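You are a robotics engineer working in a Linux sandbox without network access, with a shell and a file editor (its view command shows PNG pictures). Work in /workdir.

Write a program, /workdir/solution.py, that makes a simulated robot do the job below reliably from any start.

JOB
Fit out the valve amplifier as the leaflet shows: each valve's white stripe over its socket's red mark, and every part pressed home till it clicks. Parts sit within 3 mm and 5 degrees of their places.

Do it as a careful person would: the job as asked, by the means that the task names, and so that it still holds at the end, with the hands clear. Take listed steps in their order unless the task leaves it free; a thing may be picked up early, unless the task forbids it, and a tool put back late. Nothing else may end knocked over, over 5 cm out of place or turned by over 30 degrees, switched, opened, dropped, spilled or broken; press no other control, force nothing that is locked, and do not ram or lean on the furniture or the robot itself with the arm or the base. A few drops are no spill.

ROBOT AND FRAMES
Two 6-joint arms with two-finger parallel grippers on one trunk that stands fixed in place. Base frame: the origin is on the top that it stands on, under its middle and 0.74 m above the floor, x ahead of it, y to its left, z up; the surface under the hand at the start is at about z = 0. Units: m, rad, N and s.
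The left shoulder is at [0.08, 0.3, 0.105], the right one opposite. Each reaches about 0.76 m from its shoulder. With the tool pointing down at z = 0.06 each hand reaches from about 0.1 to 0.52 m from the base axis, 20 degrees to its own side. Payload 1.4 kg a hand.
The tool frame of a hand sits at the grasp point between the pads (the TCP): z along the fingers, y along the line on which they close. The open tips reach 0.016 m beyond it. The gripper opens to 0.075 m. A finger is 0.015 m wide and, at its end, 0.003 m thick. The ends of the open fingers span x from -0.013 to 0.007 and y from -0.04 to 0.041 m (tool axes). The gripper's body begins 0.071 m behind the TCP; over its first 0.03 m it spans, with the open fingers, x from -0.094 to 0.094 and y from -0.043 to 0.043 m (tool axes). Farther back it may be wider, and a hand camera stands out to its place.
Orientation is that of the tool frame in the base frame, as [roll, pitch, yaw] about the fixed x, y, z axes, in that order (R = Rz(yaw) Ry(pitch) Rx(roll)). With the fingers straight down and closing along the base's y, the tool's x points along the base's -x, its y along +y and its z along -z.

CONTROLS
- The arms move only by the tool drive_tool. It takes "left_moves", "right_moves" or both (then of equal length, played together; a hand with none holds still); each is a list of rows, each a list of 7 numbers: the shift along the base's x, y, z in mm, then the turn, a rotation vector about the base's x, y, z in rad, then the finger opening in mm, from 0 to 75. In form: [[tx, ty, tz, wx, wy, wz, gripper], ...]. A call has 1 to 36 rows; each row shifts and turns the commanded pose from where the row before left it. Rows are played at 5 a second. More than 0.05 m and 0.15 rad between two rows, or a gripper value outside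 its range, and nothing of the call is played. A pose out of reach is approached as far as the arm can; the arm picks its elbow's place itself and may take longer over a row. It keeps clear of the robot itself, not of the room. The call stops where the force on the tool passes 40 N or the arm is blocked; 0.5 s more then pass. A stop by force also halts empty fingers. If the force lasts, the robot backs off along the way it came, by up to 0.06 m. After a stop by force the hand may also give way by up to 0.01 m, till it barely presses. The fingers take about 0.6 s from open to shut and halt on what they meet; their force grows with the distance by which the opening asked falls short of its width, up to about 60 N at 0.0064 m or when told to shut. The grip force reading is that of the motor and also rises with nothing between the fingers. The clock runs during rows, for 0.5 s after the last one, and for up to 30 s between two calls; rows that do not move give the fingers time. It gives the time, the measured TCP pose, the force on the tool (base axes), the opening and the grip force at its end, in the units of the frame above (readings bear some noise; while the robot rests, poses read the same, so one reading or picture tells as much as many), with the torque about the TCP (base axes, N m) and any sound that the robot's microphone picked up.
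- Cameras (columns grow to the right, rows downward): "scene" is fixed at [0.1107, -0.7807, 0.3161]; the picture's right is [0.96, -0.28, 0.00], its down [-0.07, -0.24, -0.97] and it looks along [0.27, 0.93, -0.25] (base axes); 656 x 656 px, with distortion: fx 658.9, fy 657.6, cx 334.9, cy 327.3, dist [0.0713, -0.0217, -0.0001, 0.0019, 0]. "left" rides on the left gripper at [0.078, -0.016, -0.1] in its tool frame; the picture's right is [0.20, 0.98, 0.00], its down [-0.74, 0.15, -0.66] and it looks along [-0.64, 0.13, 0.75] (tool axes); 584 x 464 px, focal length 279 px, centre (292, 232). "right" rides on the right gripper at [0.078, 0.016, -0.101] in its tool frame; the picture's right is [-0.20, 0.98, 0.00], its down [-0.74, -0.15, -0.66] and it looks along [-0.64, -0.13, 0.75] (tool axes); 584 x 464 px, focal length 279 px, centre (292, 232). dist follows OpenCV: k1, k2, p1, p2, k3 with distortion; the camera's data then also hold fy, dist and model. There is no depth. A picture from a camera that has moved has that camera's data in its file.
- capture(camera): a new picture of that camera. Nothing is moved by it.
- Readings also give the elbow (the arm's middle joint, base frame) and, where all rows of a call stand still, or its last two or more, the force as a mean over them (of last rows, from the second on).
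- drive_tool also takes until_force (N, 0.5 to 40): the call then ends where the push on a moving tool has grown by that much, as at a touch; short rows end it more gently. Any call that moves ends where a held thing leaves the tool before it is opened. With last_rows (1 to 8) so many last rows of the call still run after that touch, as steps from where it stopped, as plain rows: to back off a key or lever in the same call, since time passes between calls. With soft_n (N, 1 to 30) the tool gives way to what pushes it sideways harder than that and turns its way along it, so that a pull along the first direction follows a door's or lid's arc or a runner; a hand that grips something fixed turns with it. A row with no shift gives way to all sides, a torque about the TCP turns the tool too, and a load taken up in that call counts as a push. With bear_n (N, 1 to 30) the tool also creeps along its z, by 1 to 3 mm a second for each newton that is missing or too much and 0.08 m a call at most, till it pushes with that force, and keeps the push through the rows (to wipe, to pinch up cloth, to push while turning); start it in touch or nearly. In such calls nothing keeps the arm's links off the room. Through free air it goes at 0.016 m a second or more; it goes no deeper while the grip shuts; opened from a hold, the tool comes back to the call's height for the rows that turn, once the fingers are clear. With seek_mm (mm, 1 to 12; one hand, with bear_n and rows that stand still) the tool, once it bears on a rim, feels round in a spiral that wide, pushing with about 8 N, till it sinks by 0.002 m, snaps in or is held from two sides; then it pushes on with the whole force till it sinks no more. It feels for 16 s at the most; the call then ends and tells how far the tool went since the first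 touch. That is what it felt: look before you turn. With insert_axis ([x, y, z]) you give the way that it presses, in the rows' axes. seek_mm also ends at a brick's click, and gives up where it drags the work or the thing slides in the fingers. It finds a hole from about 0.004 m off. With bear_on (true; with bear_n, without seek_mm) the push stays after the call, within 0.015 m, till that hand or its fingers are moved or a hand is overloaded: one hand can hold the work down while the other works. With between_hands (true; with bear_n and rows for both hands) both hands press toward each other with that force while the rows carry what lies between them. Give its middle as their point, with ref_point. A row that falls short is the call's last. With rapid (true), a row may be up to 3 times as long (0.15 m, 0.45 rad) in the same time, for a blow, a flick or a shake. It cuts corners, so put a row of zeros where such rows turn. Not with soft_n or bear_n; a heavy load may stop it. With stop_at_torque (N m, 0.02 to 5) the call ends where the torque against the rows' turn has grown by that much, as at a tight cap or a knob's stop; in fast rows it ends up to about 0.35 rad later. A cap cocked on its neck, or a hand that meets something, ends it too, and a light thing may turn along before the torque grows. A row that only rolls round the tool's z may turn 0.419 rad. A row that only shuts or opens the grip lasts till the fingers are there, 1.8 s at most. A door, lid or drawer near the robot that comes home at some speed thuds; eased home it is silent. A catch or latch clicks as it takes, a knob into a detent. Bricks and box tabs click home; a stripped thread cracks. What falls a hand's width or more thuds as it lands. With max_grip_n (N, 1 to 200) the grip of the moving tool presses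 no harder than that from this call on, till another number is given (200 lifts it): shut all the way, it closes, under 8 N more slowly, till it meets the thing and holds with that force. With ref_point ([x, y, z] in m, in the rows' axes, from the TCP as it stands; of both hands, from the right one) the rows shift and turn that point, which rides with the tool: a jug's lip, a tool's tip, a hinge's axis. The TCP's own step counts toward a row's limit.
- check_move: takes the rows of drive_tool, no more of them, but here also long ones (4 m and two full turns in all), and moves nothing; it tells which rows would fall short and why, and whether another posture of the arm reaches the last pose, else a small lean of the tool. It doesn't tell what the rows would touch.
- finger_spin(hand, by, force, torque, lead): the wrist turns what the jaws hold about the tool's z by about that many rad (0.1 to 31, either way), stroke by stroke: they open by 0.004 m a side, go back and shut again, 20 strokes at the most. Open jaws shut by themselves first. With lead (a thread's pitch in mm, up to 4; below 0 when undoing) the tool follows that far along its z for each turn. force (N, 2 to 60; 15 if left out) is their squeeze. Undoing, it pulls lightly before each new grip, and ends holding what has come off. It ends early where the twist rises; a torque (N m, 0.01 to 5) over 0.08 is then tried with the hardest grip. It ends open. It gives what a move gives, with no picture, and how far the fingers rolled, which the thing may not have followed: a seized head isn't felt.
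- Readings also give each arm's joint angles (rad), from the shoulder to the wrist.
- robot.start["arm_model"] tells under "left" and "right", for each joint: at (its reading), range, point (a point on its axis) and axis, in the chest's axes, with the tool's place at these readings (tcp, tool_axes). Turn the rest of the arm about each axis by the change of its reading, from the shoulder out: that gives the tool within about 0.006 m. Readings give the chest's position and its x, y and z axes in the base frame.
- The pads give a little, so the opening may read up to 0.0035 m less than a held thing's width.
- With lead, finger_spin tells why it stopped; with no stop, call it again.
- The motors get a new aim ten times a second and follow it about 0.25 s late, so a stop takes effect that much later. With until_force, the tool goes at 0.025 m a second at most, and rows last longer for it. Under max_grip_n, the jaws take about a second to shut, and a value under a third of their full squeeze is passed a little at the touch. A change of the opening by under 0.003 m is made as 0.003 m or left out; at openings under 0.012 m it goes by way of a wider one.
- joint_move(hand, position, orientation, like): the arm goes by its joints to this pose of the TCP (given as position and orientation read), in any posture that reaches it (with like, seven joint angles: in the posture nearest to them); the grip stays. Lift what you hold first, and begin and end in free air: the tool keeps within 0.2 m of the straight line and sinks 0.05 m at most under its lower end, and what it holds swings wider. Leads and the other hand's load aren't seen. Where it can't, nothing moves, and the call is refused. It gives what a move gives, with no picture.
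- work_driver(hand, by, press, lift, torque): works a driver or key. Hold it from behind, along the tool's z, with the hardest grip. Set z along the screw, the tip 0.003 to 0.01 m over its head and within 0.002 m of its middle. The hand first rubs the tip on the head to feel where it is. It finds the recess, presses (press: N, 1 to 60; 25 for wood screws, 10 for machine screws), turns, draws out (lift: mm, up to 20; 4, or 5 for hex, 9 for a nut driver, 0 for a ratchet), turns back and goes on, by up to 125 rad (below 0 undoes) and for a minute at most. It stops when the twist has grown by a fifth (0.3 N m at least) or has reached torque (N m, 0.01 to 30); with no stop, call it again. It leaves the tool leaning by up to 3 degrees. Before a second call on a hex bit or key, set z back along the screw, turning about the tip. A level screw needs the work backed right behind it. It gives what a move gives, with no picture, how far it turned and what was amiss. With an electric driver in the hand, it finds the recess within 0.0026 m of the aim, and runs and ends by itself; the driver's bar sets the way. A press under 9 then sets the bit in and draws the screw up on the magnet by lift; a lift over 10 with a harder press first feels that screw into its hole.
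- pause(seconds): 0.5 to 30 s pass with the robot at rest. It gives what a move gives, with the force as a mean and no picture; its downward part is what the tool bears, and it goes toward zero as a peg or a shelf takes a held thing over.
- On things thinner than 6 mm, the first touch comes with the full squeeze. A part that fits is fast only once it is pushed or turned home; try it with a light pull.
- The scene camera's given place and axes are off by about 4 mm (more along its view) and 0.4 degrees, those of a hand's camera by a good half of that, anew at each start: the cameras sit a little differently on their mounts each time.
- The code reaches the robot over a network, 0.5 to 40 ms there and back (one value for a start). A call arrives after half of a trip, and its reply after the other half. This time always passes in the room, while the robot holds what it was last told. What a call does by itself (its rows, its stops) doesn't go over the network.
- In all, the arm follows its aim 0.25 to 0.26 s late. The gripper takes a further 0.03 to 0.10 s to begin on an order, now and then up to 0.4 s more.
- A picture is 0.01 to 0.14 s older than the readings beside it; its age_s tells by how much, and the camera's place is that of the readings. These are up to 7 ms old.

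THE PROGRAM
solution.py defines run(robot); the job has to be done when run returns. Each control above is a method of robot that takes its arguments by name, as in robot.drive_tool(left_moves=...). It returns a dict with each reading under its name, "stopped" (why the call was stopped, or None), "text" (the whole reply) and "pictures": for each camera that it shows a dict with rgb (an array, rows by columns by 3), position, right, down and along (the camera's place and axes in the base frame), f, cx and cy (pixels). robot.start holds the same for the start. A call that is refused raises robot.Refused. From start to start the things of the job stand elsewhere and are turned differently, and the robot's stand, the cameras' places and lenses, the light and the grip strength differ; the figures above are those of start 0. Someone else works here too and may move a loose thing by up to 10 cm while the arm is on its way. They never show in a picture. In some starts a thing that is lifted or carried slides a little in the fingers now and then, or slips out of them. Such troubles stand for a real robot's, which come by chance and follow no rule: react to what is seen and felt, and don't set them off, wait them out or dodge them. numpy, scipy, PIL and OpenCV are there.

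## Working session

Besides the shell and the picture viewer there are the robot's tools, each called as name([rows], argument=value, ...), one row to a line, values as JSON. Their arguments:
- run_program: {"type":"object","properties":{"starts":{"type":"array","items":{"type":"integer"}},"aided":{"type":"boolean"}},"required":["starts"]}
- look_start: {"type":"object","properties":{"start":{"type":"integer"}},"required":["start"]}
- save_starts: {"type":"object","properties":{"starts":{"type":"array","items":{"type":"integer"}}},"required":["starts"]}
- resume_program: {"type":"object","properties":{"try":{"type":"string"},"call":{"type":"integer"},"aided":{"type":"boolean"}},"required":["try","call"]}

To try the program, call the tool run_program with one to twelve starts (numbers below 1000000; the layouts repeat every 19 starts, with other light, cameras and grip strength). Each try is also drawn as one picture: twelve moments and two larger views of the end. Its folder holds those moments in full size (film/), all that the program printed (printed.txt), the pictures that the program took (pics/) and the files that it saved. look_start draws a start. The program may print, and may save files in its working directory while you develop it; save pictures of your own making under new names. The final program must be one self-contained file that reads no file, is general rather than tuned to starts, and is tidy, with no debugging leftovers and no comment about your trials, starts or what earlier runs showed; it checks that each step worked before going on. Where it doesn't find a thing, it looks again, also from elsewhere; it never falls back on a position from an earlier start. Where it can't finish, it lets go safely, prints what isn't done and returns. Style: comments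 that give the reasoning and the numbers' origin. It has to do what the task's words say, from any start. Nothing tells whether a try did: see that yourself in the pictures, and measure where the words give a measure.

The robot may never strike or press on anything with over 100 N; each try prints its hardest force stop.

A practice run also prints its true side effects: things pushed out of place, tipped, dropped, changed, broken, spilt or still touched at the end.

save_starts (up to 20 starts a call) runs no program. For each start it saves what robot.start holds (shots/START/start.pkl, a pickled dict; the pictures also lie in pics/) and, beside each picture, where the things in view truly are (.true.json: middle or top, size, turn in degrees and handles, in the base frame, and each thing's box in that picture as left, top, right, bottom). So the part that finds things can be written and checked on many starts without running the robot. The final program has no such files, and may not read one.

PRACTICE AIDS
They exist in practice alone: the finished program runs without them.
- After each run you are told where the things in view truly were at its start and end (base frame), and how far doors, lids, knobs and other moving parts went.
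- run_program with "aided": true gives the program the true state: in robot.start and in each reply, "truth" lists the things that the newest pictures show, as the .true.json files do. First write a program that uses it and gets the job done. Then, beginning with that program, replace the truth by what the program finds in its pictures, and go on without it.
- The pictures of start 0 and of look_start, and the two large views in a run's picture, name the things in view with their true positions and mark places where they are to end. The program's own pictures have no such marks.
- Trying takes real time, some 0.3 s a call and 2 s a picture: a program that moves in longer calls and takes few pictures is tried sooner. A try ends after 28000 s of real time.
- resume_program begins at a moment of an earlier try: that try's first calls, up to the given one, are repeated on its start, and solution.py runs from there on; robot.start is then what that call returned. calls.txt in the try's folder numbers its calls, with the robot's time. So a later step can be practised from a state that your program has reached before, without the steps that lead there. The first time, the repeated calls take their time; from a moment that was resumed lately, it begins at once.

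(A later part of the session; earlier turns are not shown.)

run_program(starts=[3012,3013,3014,3015,3016,3017])

```text
start 3012: the program ran to its end; ended at 634 s after 309 calls; force stops 0; side effects: none; picture: runs/056_start3012/film.png
truly, at the start (base frame, m): valve amplifier middle [0.325, 0.083, 0.048], turned -45.0 degrees; large valve middle [0.446, 0.391, 0.059], turned -81.0 degrees; large valve middle [0.376, 0.38, 0.059], turned -81.0 degrees; small valve middle [0.307, 0.369, 0.044], turned -81.0 degrees; shield can middle [0.325, -0.145, 0.047], turned -90.0 degrees; valve guard middle [0.48, -0.145, 0.062], turned -90.0 degrees; valve guard middle [0.4, -0.145, 0.062], turned -90.0 degrees; volume knob middle [0.245, -0.142, 0.014], turned -107.0 degrees; balance knob middle [0.233, 0.356, 0.014], turned -81.0 degrees; valve tray middle [0.342, 0.374, 0.01], turned -81.0 degrees; teal t-shirt middle [0.369, -0.432, 0.05], its own corners (two of the hem, then the upper outer ends) [[0.326, -0.53, 0.006], [0.345, -0.498, 0.005], [0.409, -0.528, 0.035], [0.394, -0.528, 0.008]], the middle of its top edge [0.391, -0.373, 0.083], 12% lying open; washing basket middle [0.375, -0.428, 0.035], turned 180.0 degrees; guard tray middle [0.37, -0.145, 0.007], turned -90.0 degrees; amplifier leaflet middle [0.625, 0.13, 0.133], turned -90.0 degrees
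truly, at the end (base frame, m): valve amplifier middle [0.325, 0.083, 0.048], turned -45.0 degrees; large valve middle [0.37, 0.032, 0.102], turned -45.0 degrees; large valve middle [0.274, 0.129, 0.102], turned -45.0 degrees; small valve middle [0.322, 0.08, 0.087], turned -45.0 degrees; shield can middle [0.322, 0.08, 0.089], turned -45.0 degrees; valve guard middle [0.37, 0.032, 0.104], turned -25.0 degrees; valve guard middle [0.274, 0.128, 0.104], turned -25.0 degrees; volume knob middle [0.31, 0.018, 0.059], turned 108.0 degrees; balance knob middle [0.26, 0.069, 0.059], turned 115.0 degrees; teal t-shirt middle [0.369, -0.432, 0.05], its own corners (two of the hem, then the upper outer ends) [[0.326, -0.53, 0.006], [0.345, -0.498, 0.005], [0.409, -0.528, 0.035], [0.394, -0.528, 0.008]], the middle of its top edge [0.391, -0.373, 0.083], 12% lying open; washing basket middle [0.375, -0.428, 0.035], turned 180.0 degrees; valve tray middle [0.342, 0.374, 0.01], turned -81.0 degrees; guard tray middle [0.37, -0.145, 0.007], turned -90.0 degrees
All parts have clicked home.

start 3013: the program ran to its end; ended at 723 s after 330 calls; force stops 0; side effects: none; picture: runs/056_start3013/film.png
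truly, at the start (base frame, m): valve amplifier middle [0.284, -0.011, 0.048], turned -130.0 degrees; large valve middle [0.445, 0.267, 0.059], turned -93.0 degrees; large valve middle [0.375, 0.27, 0.059], turned -93.0 degrees; small valve middle [0.305, 0.274, 0.044], turned -93.0 degrees; shield can middle [0.325, -0.287, 0.047], turned -85.0 degrees; valve guard middle [0.48, -0.275, 0.062], turned -85.0 degrees; valve guard middle [0.4, -0.281, 0.062], turned -85.0 degrees; volume knob middle [0.263, -0.32, 0.014], turned -51.0 degrees; balance knob middle [0.23, 0.278, 0.014], turned -93.0 degrees; valve tray middle [0.34, 0.272, 0.01], turned -93.0 degrees; guard tray middle [0.37, -0.284, 0.007], turned -85.0 degrees; teal t-shirt middle [0.369, -0.532, 0.05], its own corners (two of the hem, then the upper outer ends) [[0.326, -0.63, 0.006], [0.345, -0.598, 0.005], [0.409, -0.628, 0.035], [0.394, -0.628, 0.008]], the middle of its top edge [0.391, -0.473, 0.083], 12% lying open; washing basket middle [0.375, -0.528, 0.035], turned 180.0 degrees; amplifier leaflet middle [0.608, 0.026, 0.133], turned -90.0 degrees
truly, at the end (base frame, m): valve amplifier middle [0.284, -0.011, 0.048], turned -130.0 degrees; large valve middle [0.237, -0.06, 0.102], turned -130.0 degrees; large valve middle [0.325, 0.044, 0.102], turned -130.0 degrees; small valve middle [0.282, -0.008, 0.087], turned -130.0 degrees; shield can middle [0.281, -0.008, 0.089], turned -24.0 degrees; valve guard middle [0.238, -0.06, 0.104], turned -73.0 degrees; valve guard middle [0.325, 0.044, 0.104], turned 16.0 degrees; volume knob middle [0.218, -0.002, 0.059], turned 59.0 degrees; balance knob middle [0.265, 0.053, 0.059], turned 95.0 degrees; teal t-shirt middle [0.369, -0.532,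 0.05], its own corners (two of the hem, then the upper outer ends) [[0.326, -0.63, 0.006], [0.345, -0.598, 0.005], [0.409, -0.628, 0.035], [0.394, -0.628, 0.008]], the middle of its top edge [0.391, -0.473, 0.083], 12% lying open; valve tray middle [0.34, 0.272, 0.01], turned -93.0 degrees; washing basket middle [0.375, -0.528, 0.035], turned 180.0 degrees; guard tray middle [0.37, -0.284, 0.007], turned -85.0 degrees
All parts have clicked home.

start 3014: the program ran to its end; ended at 702 s after 337 calls; force stops 0; side effects: none; picture: runs/056_start3014/film.png
truly, at the start (base frame, m): valve amplifier middle [0.281, 0.202, 0.048], turned 178.0 degrees; large valve middle [0.457, 0.385, 0.059], turned -92.0 degrees; large valve middle [0.387, 0.387, 0.059], turned -92.0 degrees; small valve middle [0.317, 0.389, 0.044], turned -92.0 degrees; shield can middle [0.371, -0.181, 0.047], turned -90.0 degrees; valve guard middle [0.526, -0.181, 0.062], turned -90.0 degrees; valve guard middle [0.446, -0.181, 0.062], turned -90.0 degrees; volume knob middle [0.117, -0.145, 0.01], turned -79.0 degrees; balance knob middle [0.242, 0.392, 0.014], turned -92.0 degrees; teal t-shirt middle [0.369, -0.432, 0.05], its own corners (two of the hem, then the upper outer ends) [[0.326, -0.53, 0.006], [0.345, -0.498, 0.005], [0.409, -0.528, 0.035], [0.394, -0.528, 0.008]], the middle of its top edge [0.391, -0.373, 0.083], 12% lying open; guard tray middle [0.416, -0.181, 0.007], turned -90.0 degrees; washing basket middle [0.375, -0.428, 0.035], turned 180.0 degrees; valve tray middle [0.352, 0.388, 0.01], turned -92.0 degrees
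truly, at the end (base frame, m): valve amplifier middle [0.281, 0.202, 0.048], turned 178.0 degrees; large valve middle [0.214, 0.208, 0.102], turned 178.0 degrees; large valve middle [0.35, 0.203, 0.102], turned 178.0 degrees; small valve middle [0.282, 0.206, 0.087], turned 178.0 degrees; shield can middle [0.281, 0.206, 0.089], turned -1.0 degrees; valve guard middle [0.213, 0.208, 0.104], turned -2.0 degrees; valve guard middle [0.349, 0.204, 0.104], turned -11.0 degrees; volume knob middle [0.247, 0.259, 0.059], turned -11.0 degrees; balance knob middle [0.319, 0.257, 0.059], turned -4.0 degrees; teal t-shirt middle [0.369, -0.432, 0.05], its own corners (two of the hem, then the upper outer ends) [[0.326, -0.53, 0.006], [0.345, -0.498, 0.005], [0.409, -0.528, 0.035], [0.394, -0.528, 0.008]], the middle of its top edge [0.391, -0.373, 0.083], 12% lying open; washing basket middle [0.375, -0.428, 0.035], turned 180.0 degrees; valve tray middle [0.352, 0.388, 0.01], turned -92.0 degrees; guard tray middle [0.416, -0.181, 0.007], turned -90.0 degrees; amplifier leaflet middle [0.629, 0.206, 0.133], turned -91.0 degrees
All parts have clicked home.

start 3015: the program ran to its end; ended at 762 s after 351 calls; force stops 0; side effects: none; picture: runs/056_start3015/film.png
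truly, at the start (base frame, m): valve amplifier middle [0.275, -0.009, 0.048], turned -150.0 degrees; large valve middle [0.45, 0.217, 0.059], turned -99.0 degrees; large valve middle [0.381, 0.227, 0.059], turned -99.0 degrees; small valve middle [0.311, 0.238, 0.044], turned -99.0 degrees; shield can middle [0.322, -0.319, 0.047], turned -88.0 degrees; valve guard middle [0.477, -0.313, 0.062], turned -88.0 degrees; valve guard middle [0.397, -0.316, 0.062], turned -88.0 degrees; volume knob middle [0.244, -0.346, 0.014], turned 97.0 degrees; balance knob middle [0.237, 0.249, 0.014], turned -99.0 degrees; valve tray middle [0.346, 0.232, 0.01], turned -99.0 degrees; guard tray middle [0.367, -0.317, 0.007], turned -88.0 degrees; amplifier leaflet middle [0.625, -0.02, 0.133], turned -90.0 degrees; drive tray middle [0.445, 0.33, -0.228], turned -90.0 degrees; teal t-shirt middle [0.369, -0.582, 0.05], its own corners (two of the hem, then the upper outer ends) [[0.326, -0.68, 0.006], [0.345, -0.648, 0.005], [0.409, -0.678, 0.035], [0.394, -0.678, 0.008]], the middle of its top edge [0.391, -0.523, 0.083], 12% lying open; washing basket middle [0.375, -0.578, 0.035], turned 180.0 degrees
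truly, at the end (base frame, m): valve amplifier middle [0.275, -0.009, 0.048], turned -150.0 degrees; large valve middle [0.213, -0.039, 0.102], turned -150.0 degrees; large valve middle [0.332, 0.028, 0.102], turned -150.0 degrees; shield can middle [0.273, -0.006, 0.089], turned 33.0 degrees; valve guard middle [0.213, -0.039, 0.104], turned 23.0 degrees; valve guard middle [0.332, 0.028, 0.104], turned 13.0 degrees; volume knob middle [0.215, 0.022, 0.059], turned -133.0 degrees; balance knob middle [0.278, 0.057, 0.059], turned 31.0 degrees; guard tray middle [0.367, -0.317, 0.007], turned -88.0 degrees; teal t-shirt middle [0.369, -0.582, 0.05], its own corners (two of the hem, then the upper outer ends) [[0.326, -0.68, 0.006], [0.345, -0.648, 0.005], [0.409, -0.678, 0.035], [0.394, -0.678, 0.008]], the middle of its top edge [0.391, -0.523, 0.083], 12% lying open; valve tray middle [0.346, 0.233, 0.01], turned -99.0 degrees; washing basket middle [0.375, -0.578, 0.035], turned 180.0 degrees
All parts have clicked home.

start 3016: the program ran to its end; ended at 814 s after 386 calls; force stops 0; side effects: none; picture: runs/056_start3016/film.png
truly, at the start (base frame, m): valve amplifier middle [0.31, 0.006, 0.048], turned 71.0 degrees; large valve middle [0.459, 0.29, 0.059], turned -95.0 degrees; large valve middle [0.39, 0.296, 0.059], turned -95.0 degrees; small valve middle [0.32, 0.302, 0.044], turned -95.0 degrees; shield can middle [0.353, -0.275, 0.047], turned -91.0 degrees; valve guard middle [0.508, -0.279, 0.062], turned -91.0 degrees; valve guard middle [0.428, -0.277, 0.062], turned -91.0 degrees; volume knob middle [0.196, -0.292, 0.01], turned 128.0 degrees; balance knob middle [0.245, 0.308, 0.014], turned -95.0 degrees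; valve tray middle [0.355, 0.299, 0.01], turned -95.0 degrees; guard tray middle [0.398, -0.276, 0.007], turned -91.0 degrees; teal t-shirt middle [0.369, -0.532, 0.05], its own corners (two of the hem, then the upper outer ends) [[0.326, -0.63, 0.006], [0.345, -0.598, 0.005], [0.409, -0.628, 0.035], [0.394, -0.628, 0.008]], the middle of its top edge [0.391, -0.473, 0.083], 12% lying open; washing basket middle [0.375, -0.528, 0.035], turned 180.0 degrees; amplifier leaflet middle [0.627, 0.05, 0.133], turned -89.0 degrees
truly, at the end (base frame, m): valve amplifier middle [0.31, 0.006, 0.048], turned 71.0 degrees; large valve middle [0.336, 0.069, 0.102], turned 71.0 degrees; large valve middle [0.291, -0.06, 0.102], turned 71.0 degrees; shield can middle [0.313, 0.004, 0.089], turned -41.0 degrees; valve guard middle [0.336, 0.069, 0.104], turned -41.0 degrees; valve guard middle [0.291, -0.06, 0.104], turned -1.0 degrees; volume knob middle [0.374, 0.021, 0.059], turned -12.0 degrees; balance knob middle [0.351, -0.047, 0.059], turned 46.0 degrees; teal t-shirt middle [0.369, -0.532, 0.05], its own corners (two of the hem, then the upper outer ends) [[0.326, -0.63, 0.006], [0.345, -0.598, 0.005], [0.409, -0.628, 0.035], [0.394, -0.628, 0.008]], the middle of its top edge [0.391, -0.473, 0.083], 12% lying open; valve tray middle [0.354, 0.299, 0.01], turned -95.0 degrees; washing basket middle [0.375, -0.528, 0.035], turned 180.0 degrees; guard tray middle [0.398, -0.276, 0.007], turned -91.0 degrees
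All parts have clicked home.

start 3017: the program ran to its end; ended at 678 s after 323 calls; force stops 0; side effects: none; picture: runs/056_start3017/film.png
truly, at the start (base frame, m): valve amplifier middle [0.302, 0.128, 0.048], turned 142.0 degrees; large valve middle [0.461, 0.381, 0.059], turned -97.0 degrees; large valve middle [0.391, 0.389, 0.059], turned -97.0 degrees; small valve middle [0.322, 0.398, 0.044], turned -97.0 degrees; shield can middle [0.369, -0.186, 0.047], turned -88.0 degrees; valve guard middle [0.524, -0.18, 0.062], turned -88.0 degrees; valve guard middle [0.444, -0.183, 0.062], turned -88.0 degrees; volume knob middle [0.21, -0.176, 0.01], turned -144.0 degrees; balance knob middle [0.247, 0.408, 0.014], turned -97.0 degrees; teal t-shirt middle [0.369, -0.432, 0.05], its own corners (two of the hem, then the upper outer ends) [[0.326, -0.53, 0.006], [0.345, -0.498, 0.005], [0.409, -0.528, 0.035], [0.394, -0.528, 0.008]], the middle of its top edge [0.391, -0.373, 0.083], 12% lying open; guard tray middle [0.414, -0.184, 0.007], turned -88.0 degrees; washing basket middle [0.375, -0.428, 0.035], turned 180.0 degrees; valve tray middle [0.357, 0.394, 0.01], turned -97.0 degrees
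truly, at the end (base frame, m): valve amplifier middle [0.302, 0.128, 0.048], turned 142.0 degrees; large valve middle [0.251, 0.173, 0.102], turned 142.0 degrees; large valve middle [0.358, 0.09, 0.102], turned 142.0 degrees; small valve middle [0.305, 0.132, 0.087], turned 142.0 degrees; shield can middle [0.304, 0.132, 0.089], turned -35.0 degrees; valve guard middle [0.251, 0.173, 0.104], turned -45.0 degrees; valve guard middle [0.358, 0.09, 0.104], turned -15.0 degrees; volume knob middle [0.308, 0.195, 0.059], turned -142.0 degrees; balance knob middle [0.365, 0.151, 0.059], turned -56.0 degrees; teal t-shirt middle [0.369, -0.432, 0.05], its own corners (two of the hem, then the upper outer ends) [[0.326, -0.53, 0.006], [0.345, -0.498, 0.005], [0.409, -0.528, 0.035], [0.394, -0.528, 0.008]], the middle of its top edge [0.391, -0.373, 0.083], 12% lying open; washing basket middle [0.375, -0.428, 0.035], turned 180.0 degrees; valve tray middle [0.356, 0.394, 0.01], turned -97.0 degrees; guard tray middle [0.414, -0.184, 0.007], turned -88.0 degrees
All parts have clicked home.
```

```bash
cd /workdir; md5sum solution.py exp/final_v5.py; ls runs | tail -8; ls runs/056_start3012; cat runs/056_start30*/printed.txt
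```

```text
840335f48aee74c34a94ef20d1fbf69a  solution.py
840335f48aee74c34a94ef20d1fbf69a  exp/final_v5.py
055_start254
055_start255
056_start3012
056_start3013
056_start3014
056_start3015
056_start3016
056_start3017
calls.txt
film
film.png
pics
printed.txt
solution.py
All parts have clicked home.
All parts have clicked home.
All parts have clicked home.
All parts have clicked home.
All parts have clicked home.
All parts have clicked home.
```

View /workdir/runs/056_start3016/film.png

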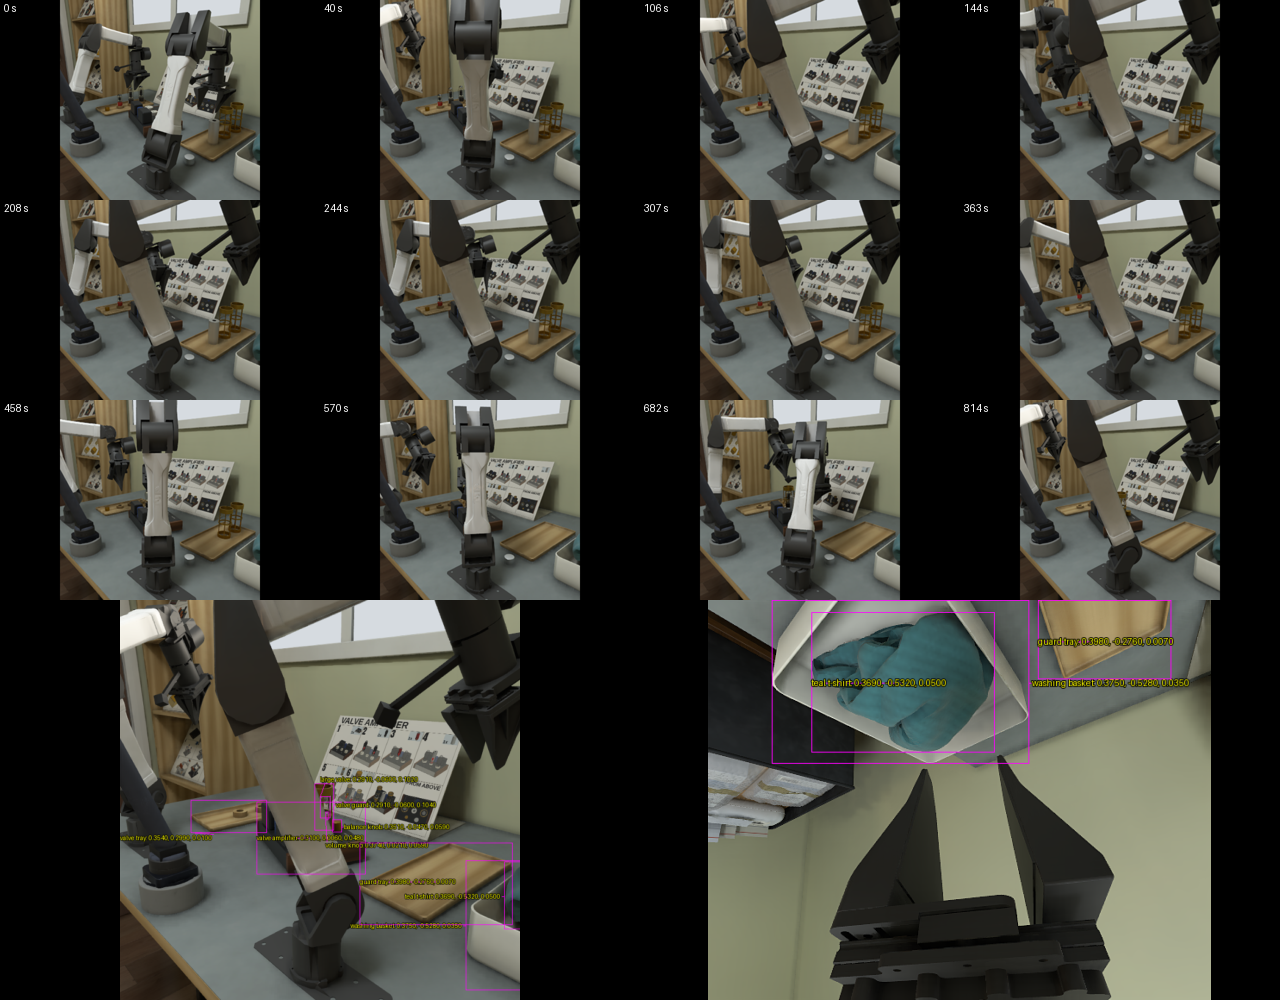

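```bash
cd /workdir && cat > exp/seatcheck.py <<'E'
"""usage: lines 'start ax ay ayaw | kind x y z yaw | ...' in mm and degrees, from the end report"""
import sys,math
SEAT={'L':([(-68,-4),(68,-4)],102),'S':([(0,-4)],87),'C':([(0,-4)],89),'G':([(-68,-4),(68,-4)],104),'V':([(36,-56)],59),'B':([(-36,-56)],59)}
for line in sys.stdin:
    if not line.strip(): continue
    head,*parts=[p.split() for p in line.split('|')]
    ax,ay,yaw=map(float,head[1:]); c,s=math.cos(math.radians(yaw)),math.sin(math.radians(yaw)); worst=turn=0
    for k,*v in parts:
        x,y,z,*t=map(float,v); lx,ly=c*(x-ax)+s*(y-ay),-s*(x-ax)+c*(y-ay)
        worst=max(worst,min(math.dist((lx,ly,z),(*p,SEAT[k][1])) for p in SEAT[k][0]))
        if t: turn=max(turn,abs((t[0]-yaw+180)%360-180))
    print(head[0],''.join(p[0] for p in parts),'worst %.1f mm, valve turn %.0f deg'%(worst,turn))
E
python3 exp/seatcheck.py <<'E'
3012 325 83 -45|L 370 32 102 -45|L 274 129 102 -45|S 322 80 87 -45|C 322 80 89|G 370 32 104|G 274 128 104|V 310 18 59|B 260 69 59
3013 284 -11 -130|L 237 -60 102 -130|L 325 44 102 -130|S 282 -8 87 -130|C 281 -8 89|G 238 -60 104|G 325 44 104|V 218 -2 59|B 265 53 59
3014 281 202 178|L 214 208 102 178|L 350 203 102 178|S 282 206 87 178|C 281 206 89|G 213 208 104|G 349 204 104|V 247 259 59|B 319 257 59
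3015 275 -9 -150|L 213 -39 102 -150|L 332 28 102 -150|C 273 -6 89|G 213 -39 104|G 332 28 104|V 215 22 59|B 278 57 59
3016 310 6 71|L 336 69 102 71|L 291 -60 102 71|C 313 4 89|G 336 69 104|G 291 -60 104|V 374 21 59|B 351 -47 59
3017 302 128 142|L 251 173 102 142|L 358 90 102 142|S 305 132 87 142|C 304 132 89|G 251 173 104|G 358 90 104|V 308 195 59|B 365 151 59
E
head -3 runs/056_start3015/calls.txt | cut -c1-200; grep -ci "snap\|click" runs/056_start301*/calls.txt; for s in 3015 3016; do ls runs/056_start$s/pics/*.png | wc -l; ls runs/056_start$s/pics/*.png | xargs -n1 basename | tr '\n' ' '; echo; done; cat exp/mont.py
```

```text
3012 LLSCGGVB worst 0.9 mm, valve turn 0 deg
3013 LLSCGGVB worst 1.1 mm, valve turn 0 deg
3014 LLSCGGVB worst 1.1 mm, valve turn 0 deg
3015 LLCGGVB worst 1.2 mm, valve turn 0 deg
3016 LLCGGVB worst 1.0 mm, valve turn 0 deg
3017 LLSCGGVB worst 1.0 mm, valve turn 0 deg
1 2.2 s drive_tool
2 4.6 s drive_tool
3 7.2 s drive_tool
runs/056_start3012/calls.txt:0
runs/056_start3013/calls.txt:0
runs/056_start3014/calls.txt:0
runs/056_start3015/calls.txt:0
runs/056_start3016/calls.txt:0
runs/056_start3017/calls.txt:0
81
000_left.png 000_right.png 000_scene.png 005_left.png 007_right.png 010_left.png 013_left.png 017_right.png 020_right.png 023_right.png 027_left.png 031_right.png 034_right.png 038_left.png 042_right.png 046_left.png 050_right.png 054_left.png 057_left.png 060_left.png 064_left.png 069_left.png 070_right.png 078_left.png 079_right.png 095_left.png 098_left.png 107_left.png 113_left.png 114_right.png 121_left.png 122_right.png 138_left.png 141_left.png 146_left.png 150_left.png 151_right.png 154_left.png 156_right.png 171_right.png 174_right.png 179_right.png 184_right.png 185_left.png 189_right.png 190_left.png 204_right.png 207_right.png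 211_right.png 216_right.png 217_left.png 222_right.png 223_left.png 238_right.png 242_right.png 250_right.png 255_right.png 256_left.png 264_right.png 265_left.png 280_right.png 283_left.png 287_left.png 290_left.png 294_left.png 296_left.png 308_left.png 314_right.png 317_right.png 325_right.png 329_right.png 330_left.png 334_right.png 335_left.png 354_right.png 357_right.png 363_right.png 369_right.png 370_left.png 377_right.png 378_left.png 
88
000_left.png 000_right.png 000_scene.png 005_left.png 007_right.png 010_left.png 013_left.png 017_right.png 019_right.png 022_right.png 024_right.png 028_left.png 031_left.png 035_right.png 038_right.png 042_left.png 045_left.png 048_left.png 051_right.png 055_left.png 058_left.png 063_left.png 069_left.png 070_right.png 077_left.png 078_right.png 093_left.png 096_left.png 101_left.png 114_left.png 118_left.png 121_left.png 129_left.png 134_left.png 135_right.png 140_left.png 141_right.png 158_left.png 161_left.png 165_left.png 172_left.png 173_right.png 181_left.png 182_right.png 196_right.png 199_right.png 203_right.png 208_right.png 209_left.png 212_right.png 213_left.png 229_right.png 232_right.png 237_right.png 242_right.png 243_left.png 248_right.png 249_left.png 264_right.png 267_right.png 272_right.png 277_right.png 278_left.png 284_right.png 285_left.png 299_left.png 302_right.png 307_left.png 310_left.png 317_left.png 319_left.png 328_left.png 334_right.png 337_right.png 341_right.png 346_right.png 347_left.png 354_right.png 355_left.png 369_right.png 370_left.png 389_right.png 392_right.png 397_right.png 401_right.png 402_left.png 409_right.png 410_left.png 
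import sys,cv2,numpy as np,glob
def mont(files,out,cols=3,scale=1.0):
    ims=[cv2.imread(f) if isinstance(f,str) else f for f in files]
    h=max(i.shape[0] for i in ims); w=max(i.shape[1] for i in ims)
    ims2=[]
    for f,i in zip(files,ims):
        c=np.zeros((h,w,3),np.uint8); c[:i.shape[0],:i.shape[1]]=i
        if isinstance(f,str): cv2.putText(c,f.split('/')[-1][:-4],(4,h-6),0,0.5,(0,255,255),1)
        ims2.append(c)
    while len(ims2)%cols: ims2.append(np.zeros((h,w,3),np.uint8))
    m=np.vstack([np.hstack(ims2[i:i+cols]) for i in range(0,len(ims2),cols)])
    if scale!=1: m=cv2.resize(m,None,fx=scale,fy=scale,interpolation=cv2.INTER_AREA if scale<1 else cv2.INTER_CUBIC)
    cv2.imwrite(out,m)
if __name__=='__main__':
    mont(sys.argv[3:],'tmp/a.png',int(sys.argv[1]),float(sys.argv[2]))
```

```bash
cd /workdir && python3 exp/mont.py 2 1.0 runs/056_start3015/pics/184_right.png runs/056_start3015/pics/185_left.png runs/056_start3016/pics/208_right.png runs/056_start3016/pics/209_left.png
```

```text
(no output)
```

View /workdir/tmp/a.png

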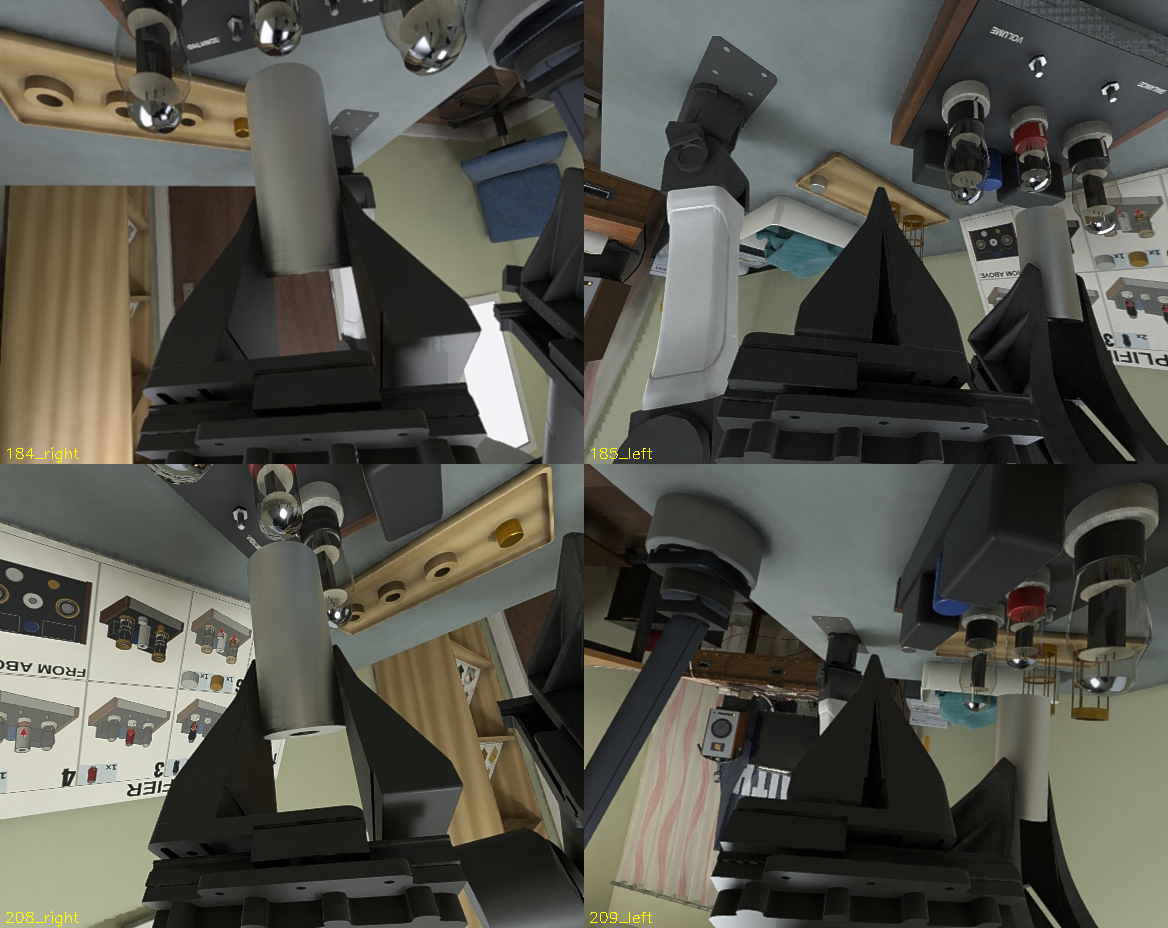

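run_program(starts=[3018,3019,3020,3021,3022,3023])

```text
start 3018: the program ran to its end; ended at 713 s after 347 calls; force stops 0; side effects: none; picture: runs/057_start3018/film.png
truly, at the start (base frame, m): valve amplifier middle [0.348, 0.042, 0.048], turned -34.0 degrees; large valve middle [0.464, 0.283, 0.059], turned -85.0 degrees; large valve middle [0.394, 0.277, 0.059], turned -85.0 degrees; small valve middle [0.324, 0.271, 0.044], turned -85.0 degrees; shield can middle [0.305, -0.215, 0.047], turned -84.0 degrees; valve guard middle [0.459, -0.198, 0.062], turned -84.0 degrees; valve guard middle [0.38, -0.207, 0.062], turned -84.0 degrees; volume knob middle [0.251, -0.271, 0.014], turned -65.0 degrees; balance knob middle [0.249, 0.265, 0.014], turned -85.0 degrees; valve tray middle [0.359, 0.274, 0.01], turned -85.0 degrees; guard tray middle [0.35, -0.21, 0.007], turned -84.0 degrees; teal t-shirt middle [0.369, -0.532, 0.05], its own corners (two of the hem, then the upper outer ends) [[0.326, -0.63, 0.006], [0.345, -0.598, 0.005], [0.409, -0.628, 0.035], [0.394, -0.628, 0.008]], the middle of its top edge [0.391, -0.473, 0.083], 12% lying open; washing basket middle [0.375, -0.528, 0.035], turned 180.0 degrees; amplifier leaflet middle [0.632, 0.042, 0.133], turned -89.0 degrees
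truly, at the end (base frame, m): valve amplifier middle [0.348, 0.042, 0.048], turned -34.0 degrees; large valve middle [0.401, 0.0, 0.102], turned -34.0 degrees; large valve middle [0.289, 0.077, 0.102], turned -34.0 degrees; small valve middle [0.345, 0.039, 0.087], turned -34.0 degrees; shield can middle [0.345, 0.039, 0.089], turned -29.0 degrees; valve guard middle [0.401, 0.0, 0.104], turned -81.0 degrees; valve guard middle [0.289, 0.077, 0.104], turned -58.0 degrees; volume knob middle [0.346, -0.025, 0.059], turned 179.0 degrees; balance knob middle [0.286, 0.016, 0.059], turned 144.0 degrees; teal t-shirt middle [0.369, -0.532, 0.05], its own corners (two of the hem, then the upper outer ends) [[0.326, -0.63, 0.006], [0.345, -0.598, 0.005], [0.409, -0.628, 0.035], [0.394, -0.628, 0.008]], the middle of its top edge [0.391, -0.473, 0.083], 12% lying open; washing basket middle [0.375, -0.528, 0.035], turned 180.0 degrees; valve tray middle [0.359, 0.274, 0.01], turned -85.0 degrees; guard tray middle [0.35, -0.21, 0.007], turned -84.0 degrees
All parts have clicked home.

start 3019: the program ran to its end; ended at 683 s after 313 calls; force stops 0; side effects: none; picture: runs/057_start3019/film.png
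truly, at the start (base frame, m): valve amplifier middle [0.351, -0.015, 0.048], turned -2.0 degrees; large valve middle [0.464, 0.259, 0.059], turned -90.0 degrees; large valve middle [0.394, 0.259, 0.059], turned -90.0 degrees; small valve middle [0.324, 0.259, 0.044], turned -90.0 degrees; shield can middle [0.323, -0.246, 0.047], turned -79.0 degrees; valve guard middle [0.476, -0.217, 0.062], turned -79.0 degrees; valve guard middle [0.397, -0.232, 0.062], turned -79.0 degrees; volume knob middle [0.217, -0.364, 0.01], turned -126.0 degrees; valve tray middle [0.359, 0.259, 0.01], turned -90.0 degrees; guard tray middle [0.368, -0.237, 0.007], turned -79.0 degrees; teal t-shirt middle [0.369, -0.532, 0.05], its own corners (two of the hem, then the upper outer ends) [[0.326, -0.63, 0.006], [0.345, -0.598, 0.005], [0.409, -0.628, 0.035], [0.394, -0.628, 0.008]], the middle of its top edge [0.391, -0.473, 0.083], 12% lying open; washing basket middle [0.375, -0.528, 0.035], turned 180.0 degrees; amplifier leaflet middle [0.625, 0.03, 0.133], turned -90.0 degrees
truly, at the end (base frame, m): valve amplifier middle [0.351, -0.015, 0.048], turned -2.0 degrees; large valve middle [0.283, -0.016, 0.102], turned -2.0 degrees; shield can middle [0.351, -0.019, 0.089], turned 14.0 degrees; valve guard middle [0.419, -0.022, 0.104], turned 8.0 degrees; valve guard middle [0.283, -0.016, 0.104], turned -63.0 degrees; volume knob middle [0.385, -0.072, 0.059], turned 101.0 degrees; balance knob middle [0.313, -0.069, 0.059], turned -144.0 degrees; teal t-shirt middle [0.369, -0.532, 0.05], its own corners (two of the hem, then the upper outer ends) [[0.326, -0.63, 0.006], [0.345, -0.598, 0.005], [0.409, -0.628, 0.035], [0.394, -0.628, 0.008]], the middle of its top edge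 [0.391, -0.473, 0.083], 12% lying open; washing basket middle [0.375, -0.528, 0.035], turned 180.0 degrees; valve tray middle [0.359, 0.259, 0.01], turned -90.0 degrees; guard tray middle [0.368, -0.237, 0.007], turned -79.0 degrees
All parts have clicked home.

start 3020: the program ran to its end; ended at 724 s after 361 calls; force stops 0; side effects: none; picture: runs/057_start3020/film.png
truly, at the start (base frame, m): valve amplifier middle [0.342, 0.068, 0.048], turned -121.0 degrees; large valve middle [0.461, 0.309, 0.059], turned -89.0 degrees; large valve middle [0.391, 0.308, 0.059], turned -89.0 degrees; small valve middle [0.321, 0.307, 0.044], turned -89.0 degrees; shield can middle [0.326, -0.28, 0.047], turned -101.0 degrees; valve guard middle [0.478, -0.311, 0.062], turned -101.0 degrees; valve guard middle [0.4, -0.295, 0.062], turned -101.0 degrees; volume knob middle [0.245, -0.307, 0.014], turned -45.0 degrees; balance knob middle [0.246, 0.306, 0.014], turned -89.0 degrees; valve tray middle [0.356, 0.307, 0.01], turned -89.0 degrees; guard tray middle [0.37, -0.289, 0.007], turned -101.0 degrees; teal t-shirt middle [0.369, -0.532, 0.05], its own corners (two of the hem, then the upper outer ends) [[0.326, -0.63, 0.006], [0.345, -0.598, 0.005], [0.409, -0.628, 0.035], [0.394, -0.628, 0.008]], the middle of its top edge [0.391, -0.473, 0.083], 12% lying open; washing basket middle [0.375, -0.528, 0.035], turned 180.0 degrees; amplifier leaflet middle [0.625, 0.03, 0.133], turned -90.0 degrees
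truly, at the end (base frame, m): valve amplifier middle [0.342, 0.068, 0.048], turned -121.0 degrees; large valve middle [0.303, 0.012, 0.102], turned -121.0 degrees; large valve middle [0.373, 0.128, 0.102], turned -121.0 degrees; small valve middle [0.339, 0.07, 0.087], turned -121.0 degrees; shield can middle [0.339, 0.07, 0.089], turned -36.0 degrees; valve guard middle [0.304, 0.012, 0.104], turned -97.0 degrees; valve guard middle [0.373, 0.128, 0.104], turned -63.0 degrees; volume knob middle [0.275, 0.066, 0.059], turned 104.0 degrees; balance knob middle [0.312, 0.128, 0.059], turned 30.0 degrees; teal t-shirt middle [0.369, -0.532, 0.05], its own corners (two of the hem, then the upper outer ends) [[0.326, -0.63, 0.006], [0.345, -0.598, 0.005], [0.409, -0.628, 0.035], [0.394, -0.628, 0.008]], the middle of its top edge [0.391, -0.473, 0.083], 12% lying open; valve tray middle [0.356, 0.307, 0.01], turned -89.0 degrees; guard tray middle [0.37, -0.289, 0.007], turned -101.0 degrees; washing basket middle [0.375, -0.528, 0.035], turned 180.0 degrees
All parts have clicked home.

start 3021: the program ran to its end; ended at 780 s after 356 calls; force stops 0; side effects: none; picture: runs/057_start3021/film.png
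truly, at the start (base frame, m): valve amplifier middle [0.295, 0.037, 0.048], turned -40.0 degrees; large valve middle [0.457, 0.292, 0.059], turned -93.0 degrees; large valve middle [0.387, 0.295, 0.059], turned -93.0 degrees; small valve middle [0.317, 0.298, 0.044], turned -93.0 degrees; shield can middle [0.366, -0.275, 0.047], turned -88.0 degrees; valve guard middle [0.521, -0.269, 0.062], turned -88.0 degrees; valve guard middle [0.441, -0.273, 0.062], turned -87.0 degrees; volume knob middle [0.182, -0.258, 0.01], turned -162.0 degrees; balance knob middle [0.242, 0.302, 0.014], turned -93.0 degrees; valve tray middle [0.352, 0.297, 0.01], turned -93.0 degrees; guard tray middle [0.411, -0.273, 0.007], turned -88.0 degrees; teal t-shirt middle [0.369, -0.532, 0.05], its own corners (two of the hem, then the upper outer ends) [[0.326, -0.63, 0.006], [0.345, -0.598, 0.005], [0.409, -0.628, 0.035], [0.394, -0.628, 0.008]], the middle of its top edge [0.391, -0.473, 0.083], 12% lying open; washing basket middle [0.375, -0.528, 0.035], turned 180.0 degrees; amplifier leaflet middle [0.62, 0.05, 0.133], turned -90.0 degrees
truly, at the end (base frame, m): valve amplifier middle [0.295, 0.037, 0.048], turned -40.0 degrees; large valve middle [0.345, -0.009, 0.102], turned -40.0 degrees; large valve middle [0.24, 0.077, 0.102], turned -40.0 degrees; small valve middle [0.292, 0.034, 0.087], turned -40.0 degrees; shield can middle [0.292, 0.034, 0.089], turned -37.0 degrees; valve guard middle [0.344, -0.009, 0.104], turned -86.0 degrees; valve guard middle [0.24, 0.077, 0.104], turned 14.0 degrees; volume knob middle [0.287, -0.029, 0.059], turned 79.0 degrees; balance knob middle [0.231, 0.017, 0.059], turned 118.0 degrees; teal t-shirt middle [0.369, -0.532, 0.05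], its own corners (two of the hem, then the upper outer ends) [[0.326, -0.63, 0.006], [0.345, -0.598, 0.005], [0.409, -0.628, 0.035], [0.394, -0.628, 0.008]], the middle of its top edge [0.391, -0.473, 0.083], 12% lying open; valve tray middle [0.352, 0.297, 0.01], turned -93.0 degrees; washing basket middle [0.375, -0.528, 0.035], turned 180.0 degrees; guard tray middle [0.411, -0.273, 0.007], turned -88.0 degrees
All parts have clicked home.

start 3022: the program ran to its end; ended at 765 s after 342 calls; force stops 0; side effects: none; picture: runs/057_start3022/film.png
truly, at the start (base frame, m): valve amplifier middle [0.246, 0.15, 0.048], turned -90.0 degrees; large valve middle [0.371, 0.4, 0.059], turned -89.0 degrees; large valve middle [0.301, 0.399, 0.059], turned -89.0 degrees; small valve middle [0.231, 0.398, 0.044], turned -89.0 degrees; shield can middle [0.245, -0.171, 0.047], turned -88.0 degrees; valve guard middle [0.4, -0.167, 0.062], turned -88.0 degrees; valve guard middle [0.32, -0.169, 0.062], turned -88.0 degrees; volume knob middle [-0.036, -0.147, 0.01], turned 61.0 degrees; balance knob middle [0.156, 0.397, 0.014], turned -89.0 degrees; teal t-shirt middle [0.269, -0.432, 0.05], its own corners (two of the hem, then the upper outer ends) [[0.226, -0.53, 0.006], [0.245, -0.498, 0.005], [0.309, -0.528, 0.035], [0.294, -0.528, 0.008]], the middle of its top edge [0.291, -0.373, 0.083], 12% lying open; guard tray middle [0.29, -0.17, 0.007], turned -88.0 degrees; washing basket middle [0.275, -0.428, 0.035], turned 180.0 degrees; valve tray middle [0.266, 0.399, 0.01], turned -89.0 degrees; memory module middle [0.35, 0.575, -0.217], turned -90.0 degrees; memory module middle [0.35, 0.535, -0.217], turned -90.0 degrees; yellow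 drive middle [0.445, 0.575, -0.182], turned -90.0 degrees
truly, at the end (base frame, m): valve amplifier middle [0.246, 0.15, 0.048], turned -90.0 degrees; large valve middle [0.243, 0.082, 0.102], turned -90.0 degrees; large valve middle [0.242, 0.218, 0.102], turned -90.0 degrees; shield can middle [0.242, 0.15, 0.089], turned -8.0 degrees; valve guard middle [0.243, 0.082, 0.104], turned 22.0 degrees; valve guard middle [0.242, 0.218, 0.104], turned -28.0 degrees; volume knob middle [0.191, 0.114, 0.059], turned -174.0 degrees; balance knob middle [0.19, 0.186, 0.059], turned 141.0 degrees; teal t-shirt middle [0.269, -0.432, 0.05], its own corners (two of the hem, then the upper outer ends) [[0.226, -0.53, 0.006], [0.245, -0.498, 0.005], [0.309, -0.528, 0.035], [0.294, -0.528, 0.008]], the middle of its top edge [0.291, -0.373, 0.083], 12% lying open; washing basket middle [0.275, -0.428, 0.035], turned 180.0 degrees; valve tray middle [0.266, 0.399, 0.01], turned -89.0 degrees; guard tray middle [0.29, -0.17, 0.007], turned -88.0 degrees; amplifier leaflet middle [0.529, 0.132, 0.133], turned -91.0 degrees
Looking again, since the silver knob is not where it was.
All parts have clicked home.

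start 3023: the program ran to its end; ended at 825 s after 385 calls; force stops 0; side effects: none; picture: runs/057_start3023/film.png
truly, at the start (base frame, m): valve amplifier middle [0.286, -0.014, 0.048], turned 10.0 degrees; large valve middle [0.448, 0.306, 0.059], turned -86.0 degrees; large valve middle [0.378, 0.302, 0.059], turned -86.0 degrees; small valve middle [0.308, 0.297, 0.044], turned -86.0 degrees; shield can middle [0.316, -0.236, 0.047], turned -87.0 degrees; valve guard middle [0.471, -0.227, 0.062], turned -87.0 degrees; valve guard middle [0.391, -0.231, 0.062], turned -87.0 degrees; volume knob middle [0.268, -0.369, 0.01], turned -55.0 degrees; balance knob middle [0.233, 0.292, 0.014], turned -86.0 degrees; valve tray middle [0.343, 0.299, 0.01], turned -86.0 degrees; guard tray middle [0.361, -0.233, 0.007], turned -87.0 degrees; teal t-shirt middle [0.369, -0.532, 0.05], its own corners (two of the hem, then the upper outer ends) [[0.326, -0.63, 0.006], [0.345, -0.598, 0.005], [0.409, -0.628, 0.035], [0.394, -0.628, 0.008]], the middle of its top edge [0.391, -0.473, 0.083], 12% lying open; washing basket middle [0.375, -0.528, 0.035], turned 180.0 degrees; amplifier leaflet middle [0.625, 0.03, 0.133], turned -90.0 degrees; silver drive middle [0.545, 0.435, -0.182], turned -90.0 degrees; drive tray middle [0.445, 0.38, -0.228], turned -90.0 degrees
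truly, at the end (base frame, m): valve amplifier middle [0.286, -0.014, 0.048], turned 10.0 degrees; large valve middle [0.22, -0.03, 0.102], turned 10.0 degrees; shield can middle [0.287, -0.018, 0.089], turned 19.0 degrees; valve guard middle [0.354, -0.005, 0.104], turned -6.0 degrees; valve guard middle [0.22, -0.03, 0.104], turned 14.0 degrees; volume knob middle [0.332, -0.062, 0.059], turned -175.0 degrees; balance knob middle [0.261, -0.075, 0.059], turned 164.0 degrees; teal t-shirt middle [0.369, -0.532, 0.05], its own corners (two of the hem, then the upper outer ends) [[0.326, -0.63, 0.006], [0.345, -0.598, 0.005], [0.409, -0.628, 0.035], [0.394, -0.628, 0.008]], the middle of its top edge [0.391, -0.473, 0.083], 12% lying open; valve tray middle [0.342, 0.299, 0.01], turned -86.0 degrees; washing basket middle [0.375, -0.528, 0.035], turned 180.0 degrees; guard tray middle [0.361, -0.233, 0.007], turned -87.0 degrees
All parts have clicked home.
```

```bash
cd /workdir && python3 exp/seatcheck.py <<'E'
3018 348 42 -34|L 401 0 102 -34|L 289 77 102 -34|S 345 39 87 -34|C 345 39 89|G 401 0 104|G 289 77 104|V 346 -25 59|B 286 16 59
3019 351 -15 -2|L 283 -16 102 -2|C 351 -19 89|G 419 -22 104|G 283 -16 104|V 385 -72 59|B 313 -69 59
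3020 342 68 -121|L 303 12 102 -121|L 373 128 102 -121|S 339 70 87 -121|C 339 70 89|G 304 12 104|G 373 128 104|V 275 66 59|B 312 128 59
3021 295 37 -40|L 345 -9 102 -40|L 240 77 102 -40|S 292 34 87 -40|C 292 34 89|G 344 -9 104|G 240 77 104|V 287 -29 59|B 231 17 59
3022 246 150 -90|L 243 82 102 -90|L 242 218 102 -90|C 242 150 89|G 243 82 104|G 242 218 104|V 191 114 59|B 190 186 59
3023 286 -14 10|L 220 -30 102 10|C 287 -18 89|G 354 -5 104|G 220 -30 104|V 332 -62 59|B 261 -75 59
E
for s in 3019 3022 3023; do ls runs/057_start$s/pics/*.png | xargs -n1 basename | sed 's/.png//;s/_left/l/;s/_right/r/' | tr '\n' ' '; echo; done
```

```text
3018 LLSCGGVB worst 1.3 mm, valve turn 0 deg
3019 LCGGVB worst 0.7 mm, valve turn 0 deg
3020 LLSCGGVB worst 0.7 mm, valve turn 0 deg
3021 LLSCGGVB worst 0.9 mm, valve turn 0 deg
3022 LLCGGVB worst 1.0 mm, valve turn 0 deg
3023 LCGGVB worst 1.2 mm, valve turn 0 deg
000l 000r 000_scene 005l 007r 010l 013l 017r 020r 024l 028r 032l 035l 039r 042r 044r 048l 052r 055r 059l 062l 065l 069l 075l 076r 081l 082r 097l 100l 108l 114l 115r 122l 123r 138l 141l 145l 150l 151r 158l 159r 173r 176r 180r 185r 186l 189r 190l 205r 208r 213r 217r 218l 221r 222l 237r 241r 248r 253r 254l 261r 262l 278l 281l 285l 289l 290r 297l 298r 316r 319r 323r 328r 329l 336r 337l 
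000l 000r 000_scene 005l 008r 010l 013l 017r 019r 022r 026l 029l 032l 035l 037l 040l 043l 045l 049r 053l 056l 061l 066l 067r 073l 074r 089l 092l 099l 104l 105r 109l 110r 126l 129l 133l 138l 139r 143l 144r 164r 167r 172r 178r 179l 187r 188l 203r 207r 211r 215r 216l 222r 223l 238r 241r 249r 255r 256l 263r 264l 288l 291l 295l 301l 302r 308l 309r 328r 334l 336l 338l 342r 347r 355r 358r 359l 366r 367l 
000l 000r 000_scene 005l 007r 010l 013l 017r 020r 023r 026r 030l 034r 037r 041l 043l 047r 051l 054l 060l 075l 079l 082l 086l 092l 093r 096l 097r 119l 122l 129l 145l 149l 152l 158l 164l 165r 172l 173r 189l 192l 200l 205l 206r 213l 214r 228r 231r 235r 241r 242l 246r 247l 262r 266r 271r 275r 276l 284r 285l 301r 305r 309r 313r 314l 322r 323l 339l 342l 346l 349l 350r 357l 358r 371l 372r 388r 391r 395r 401r 402l 410r 411l 
```

```bash
cd /workdir && python3 exp/mont.py 2 1.0 runs/057_start3019/pics/{186,190}_left.png runs/057_start3023/pics/{242,247}_left.png runs/057_start3022/pics/179_left.png runs/057_start3022/pics/328_right.png
```

```text
(no output)
```

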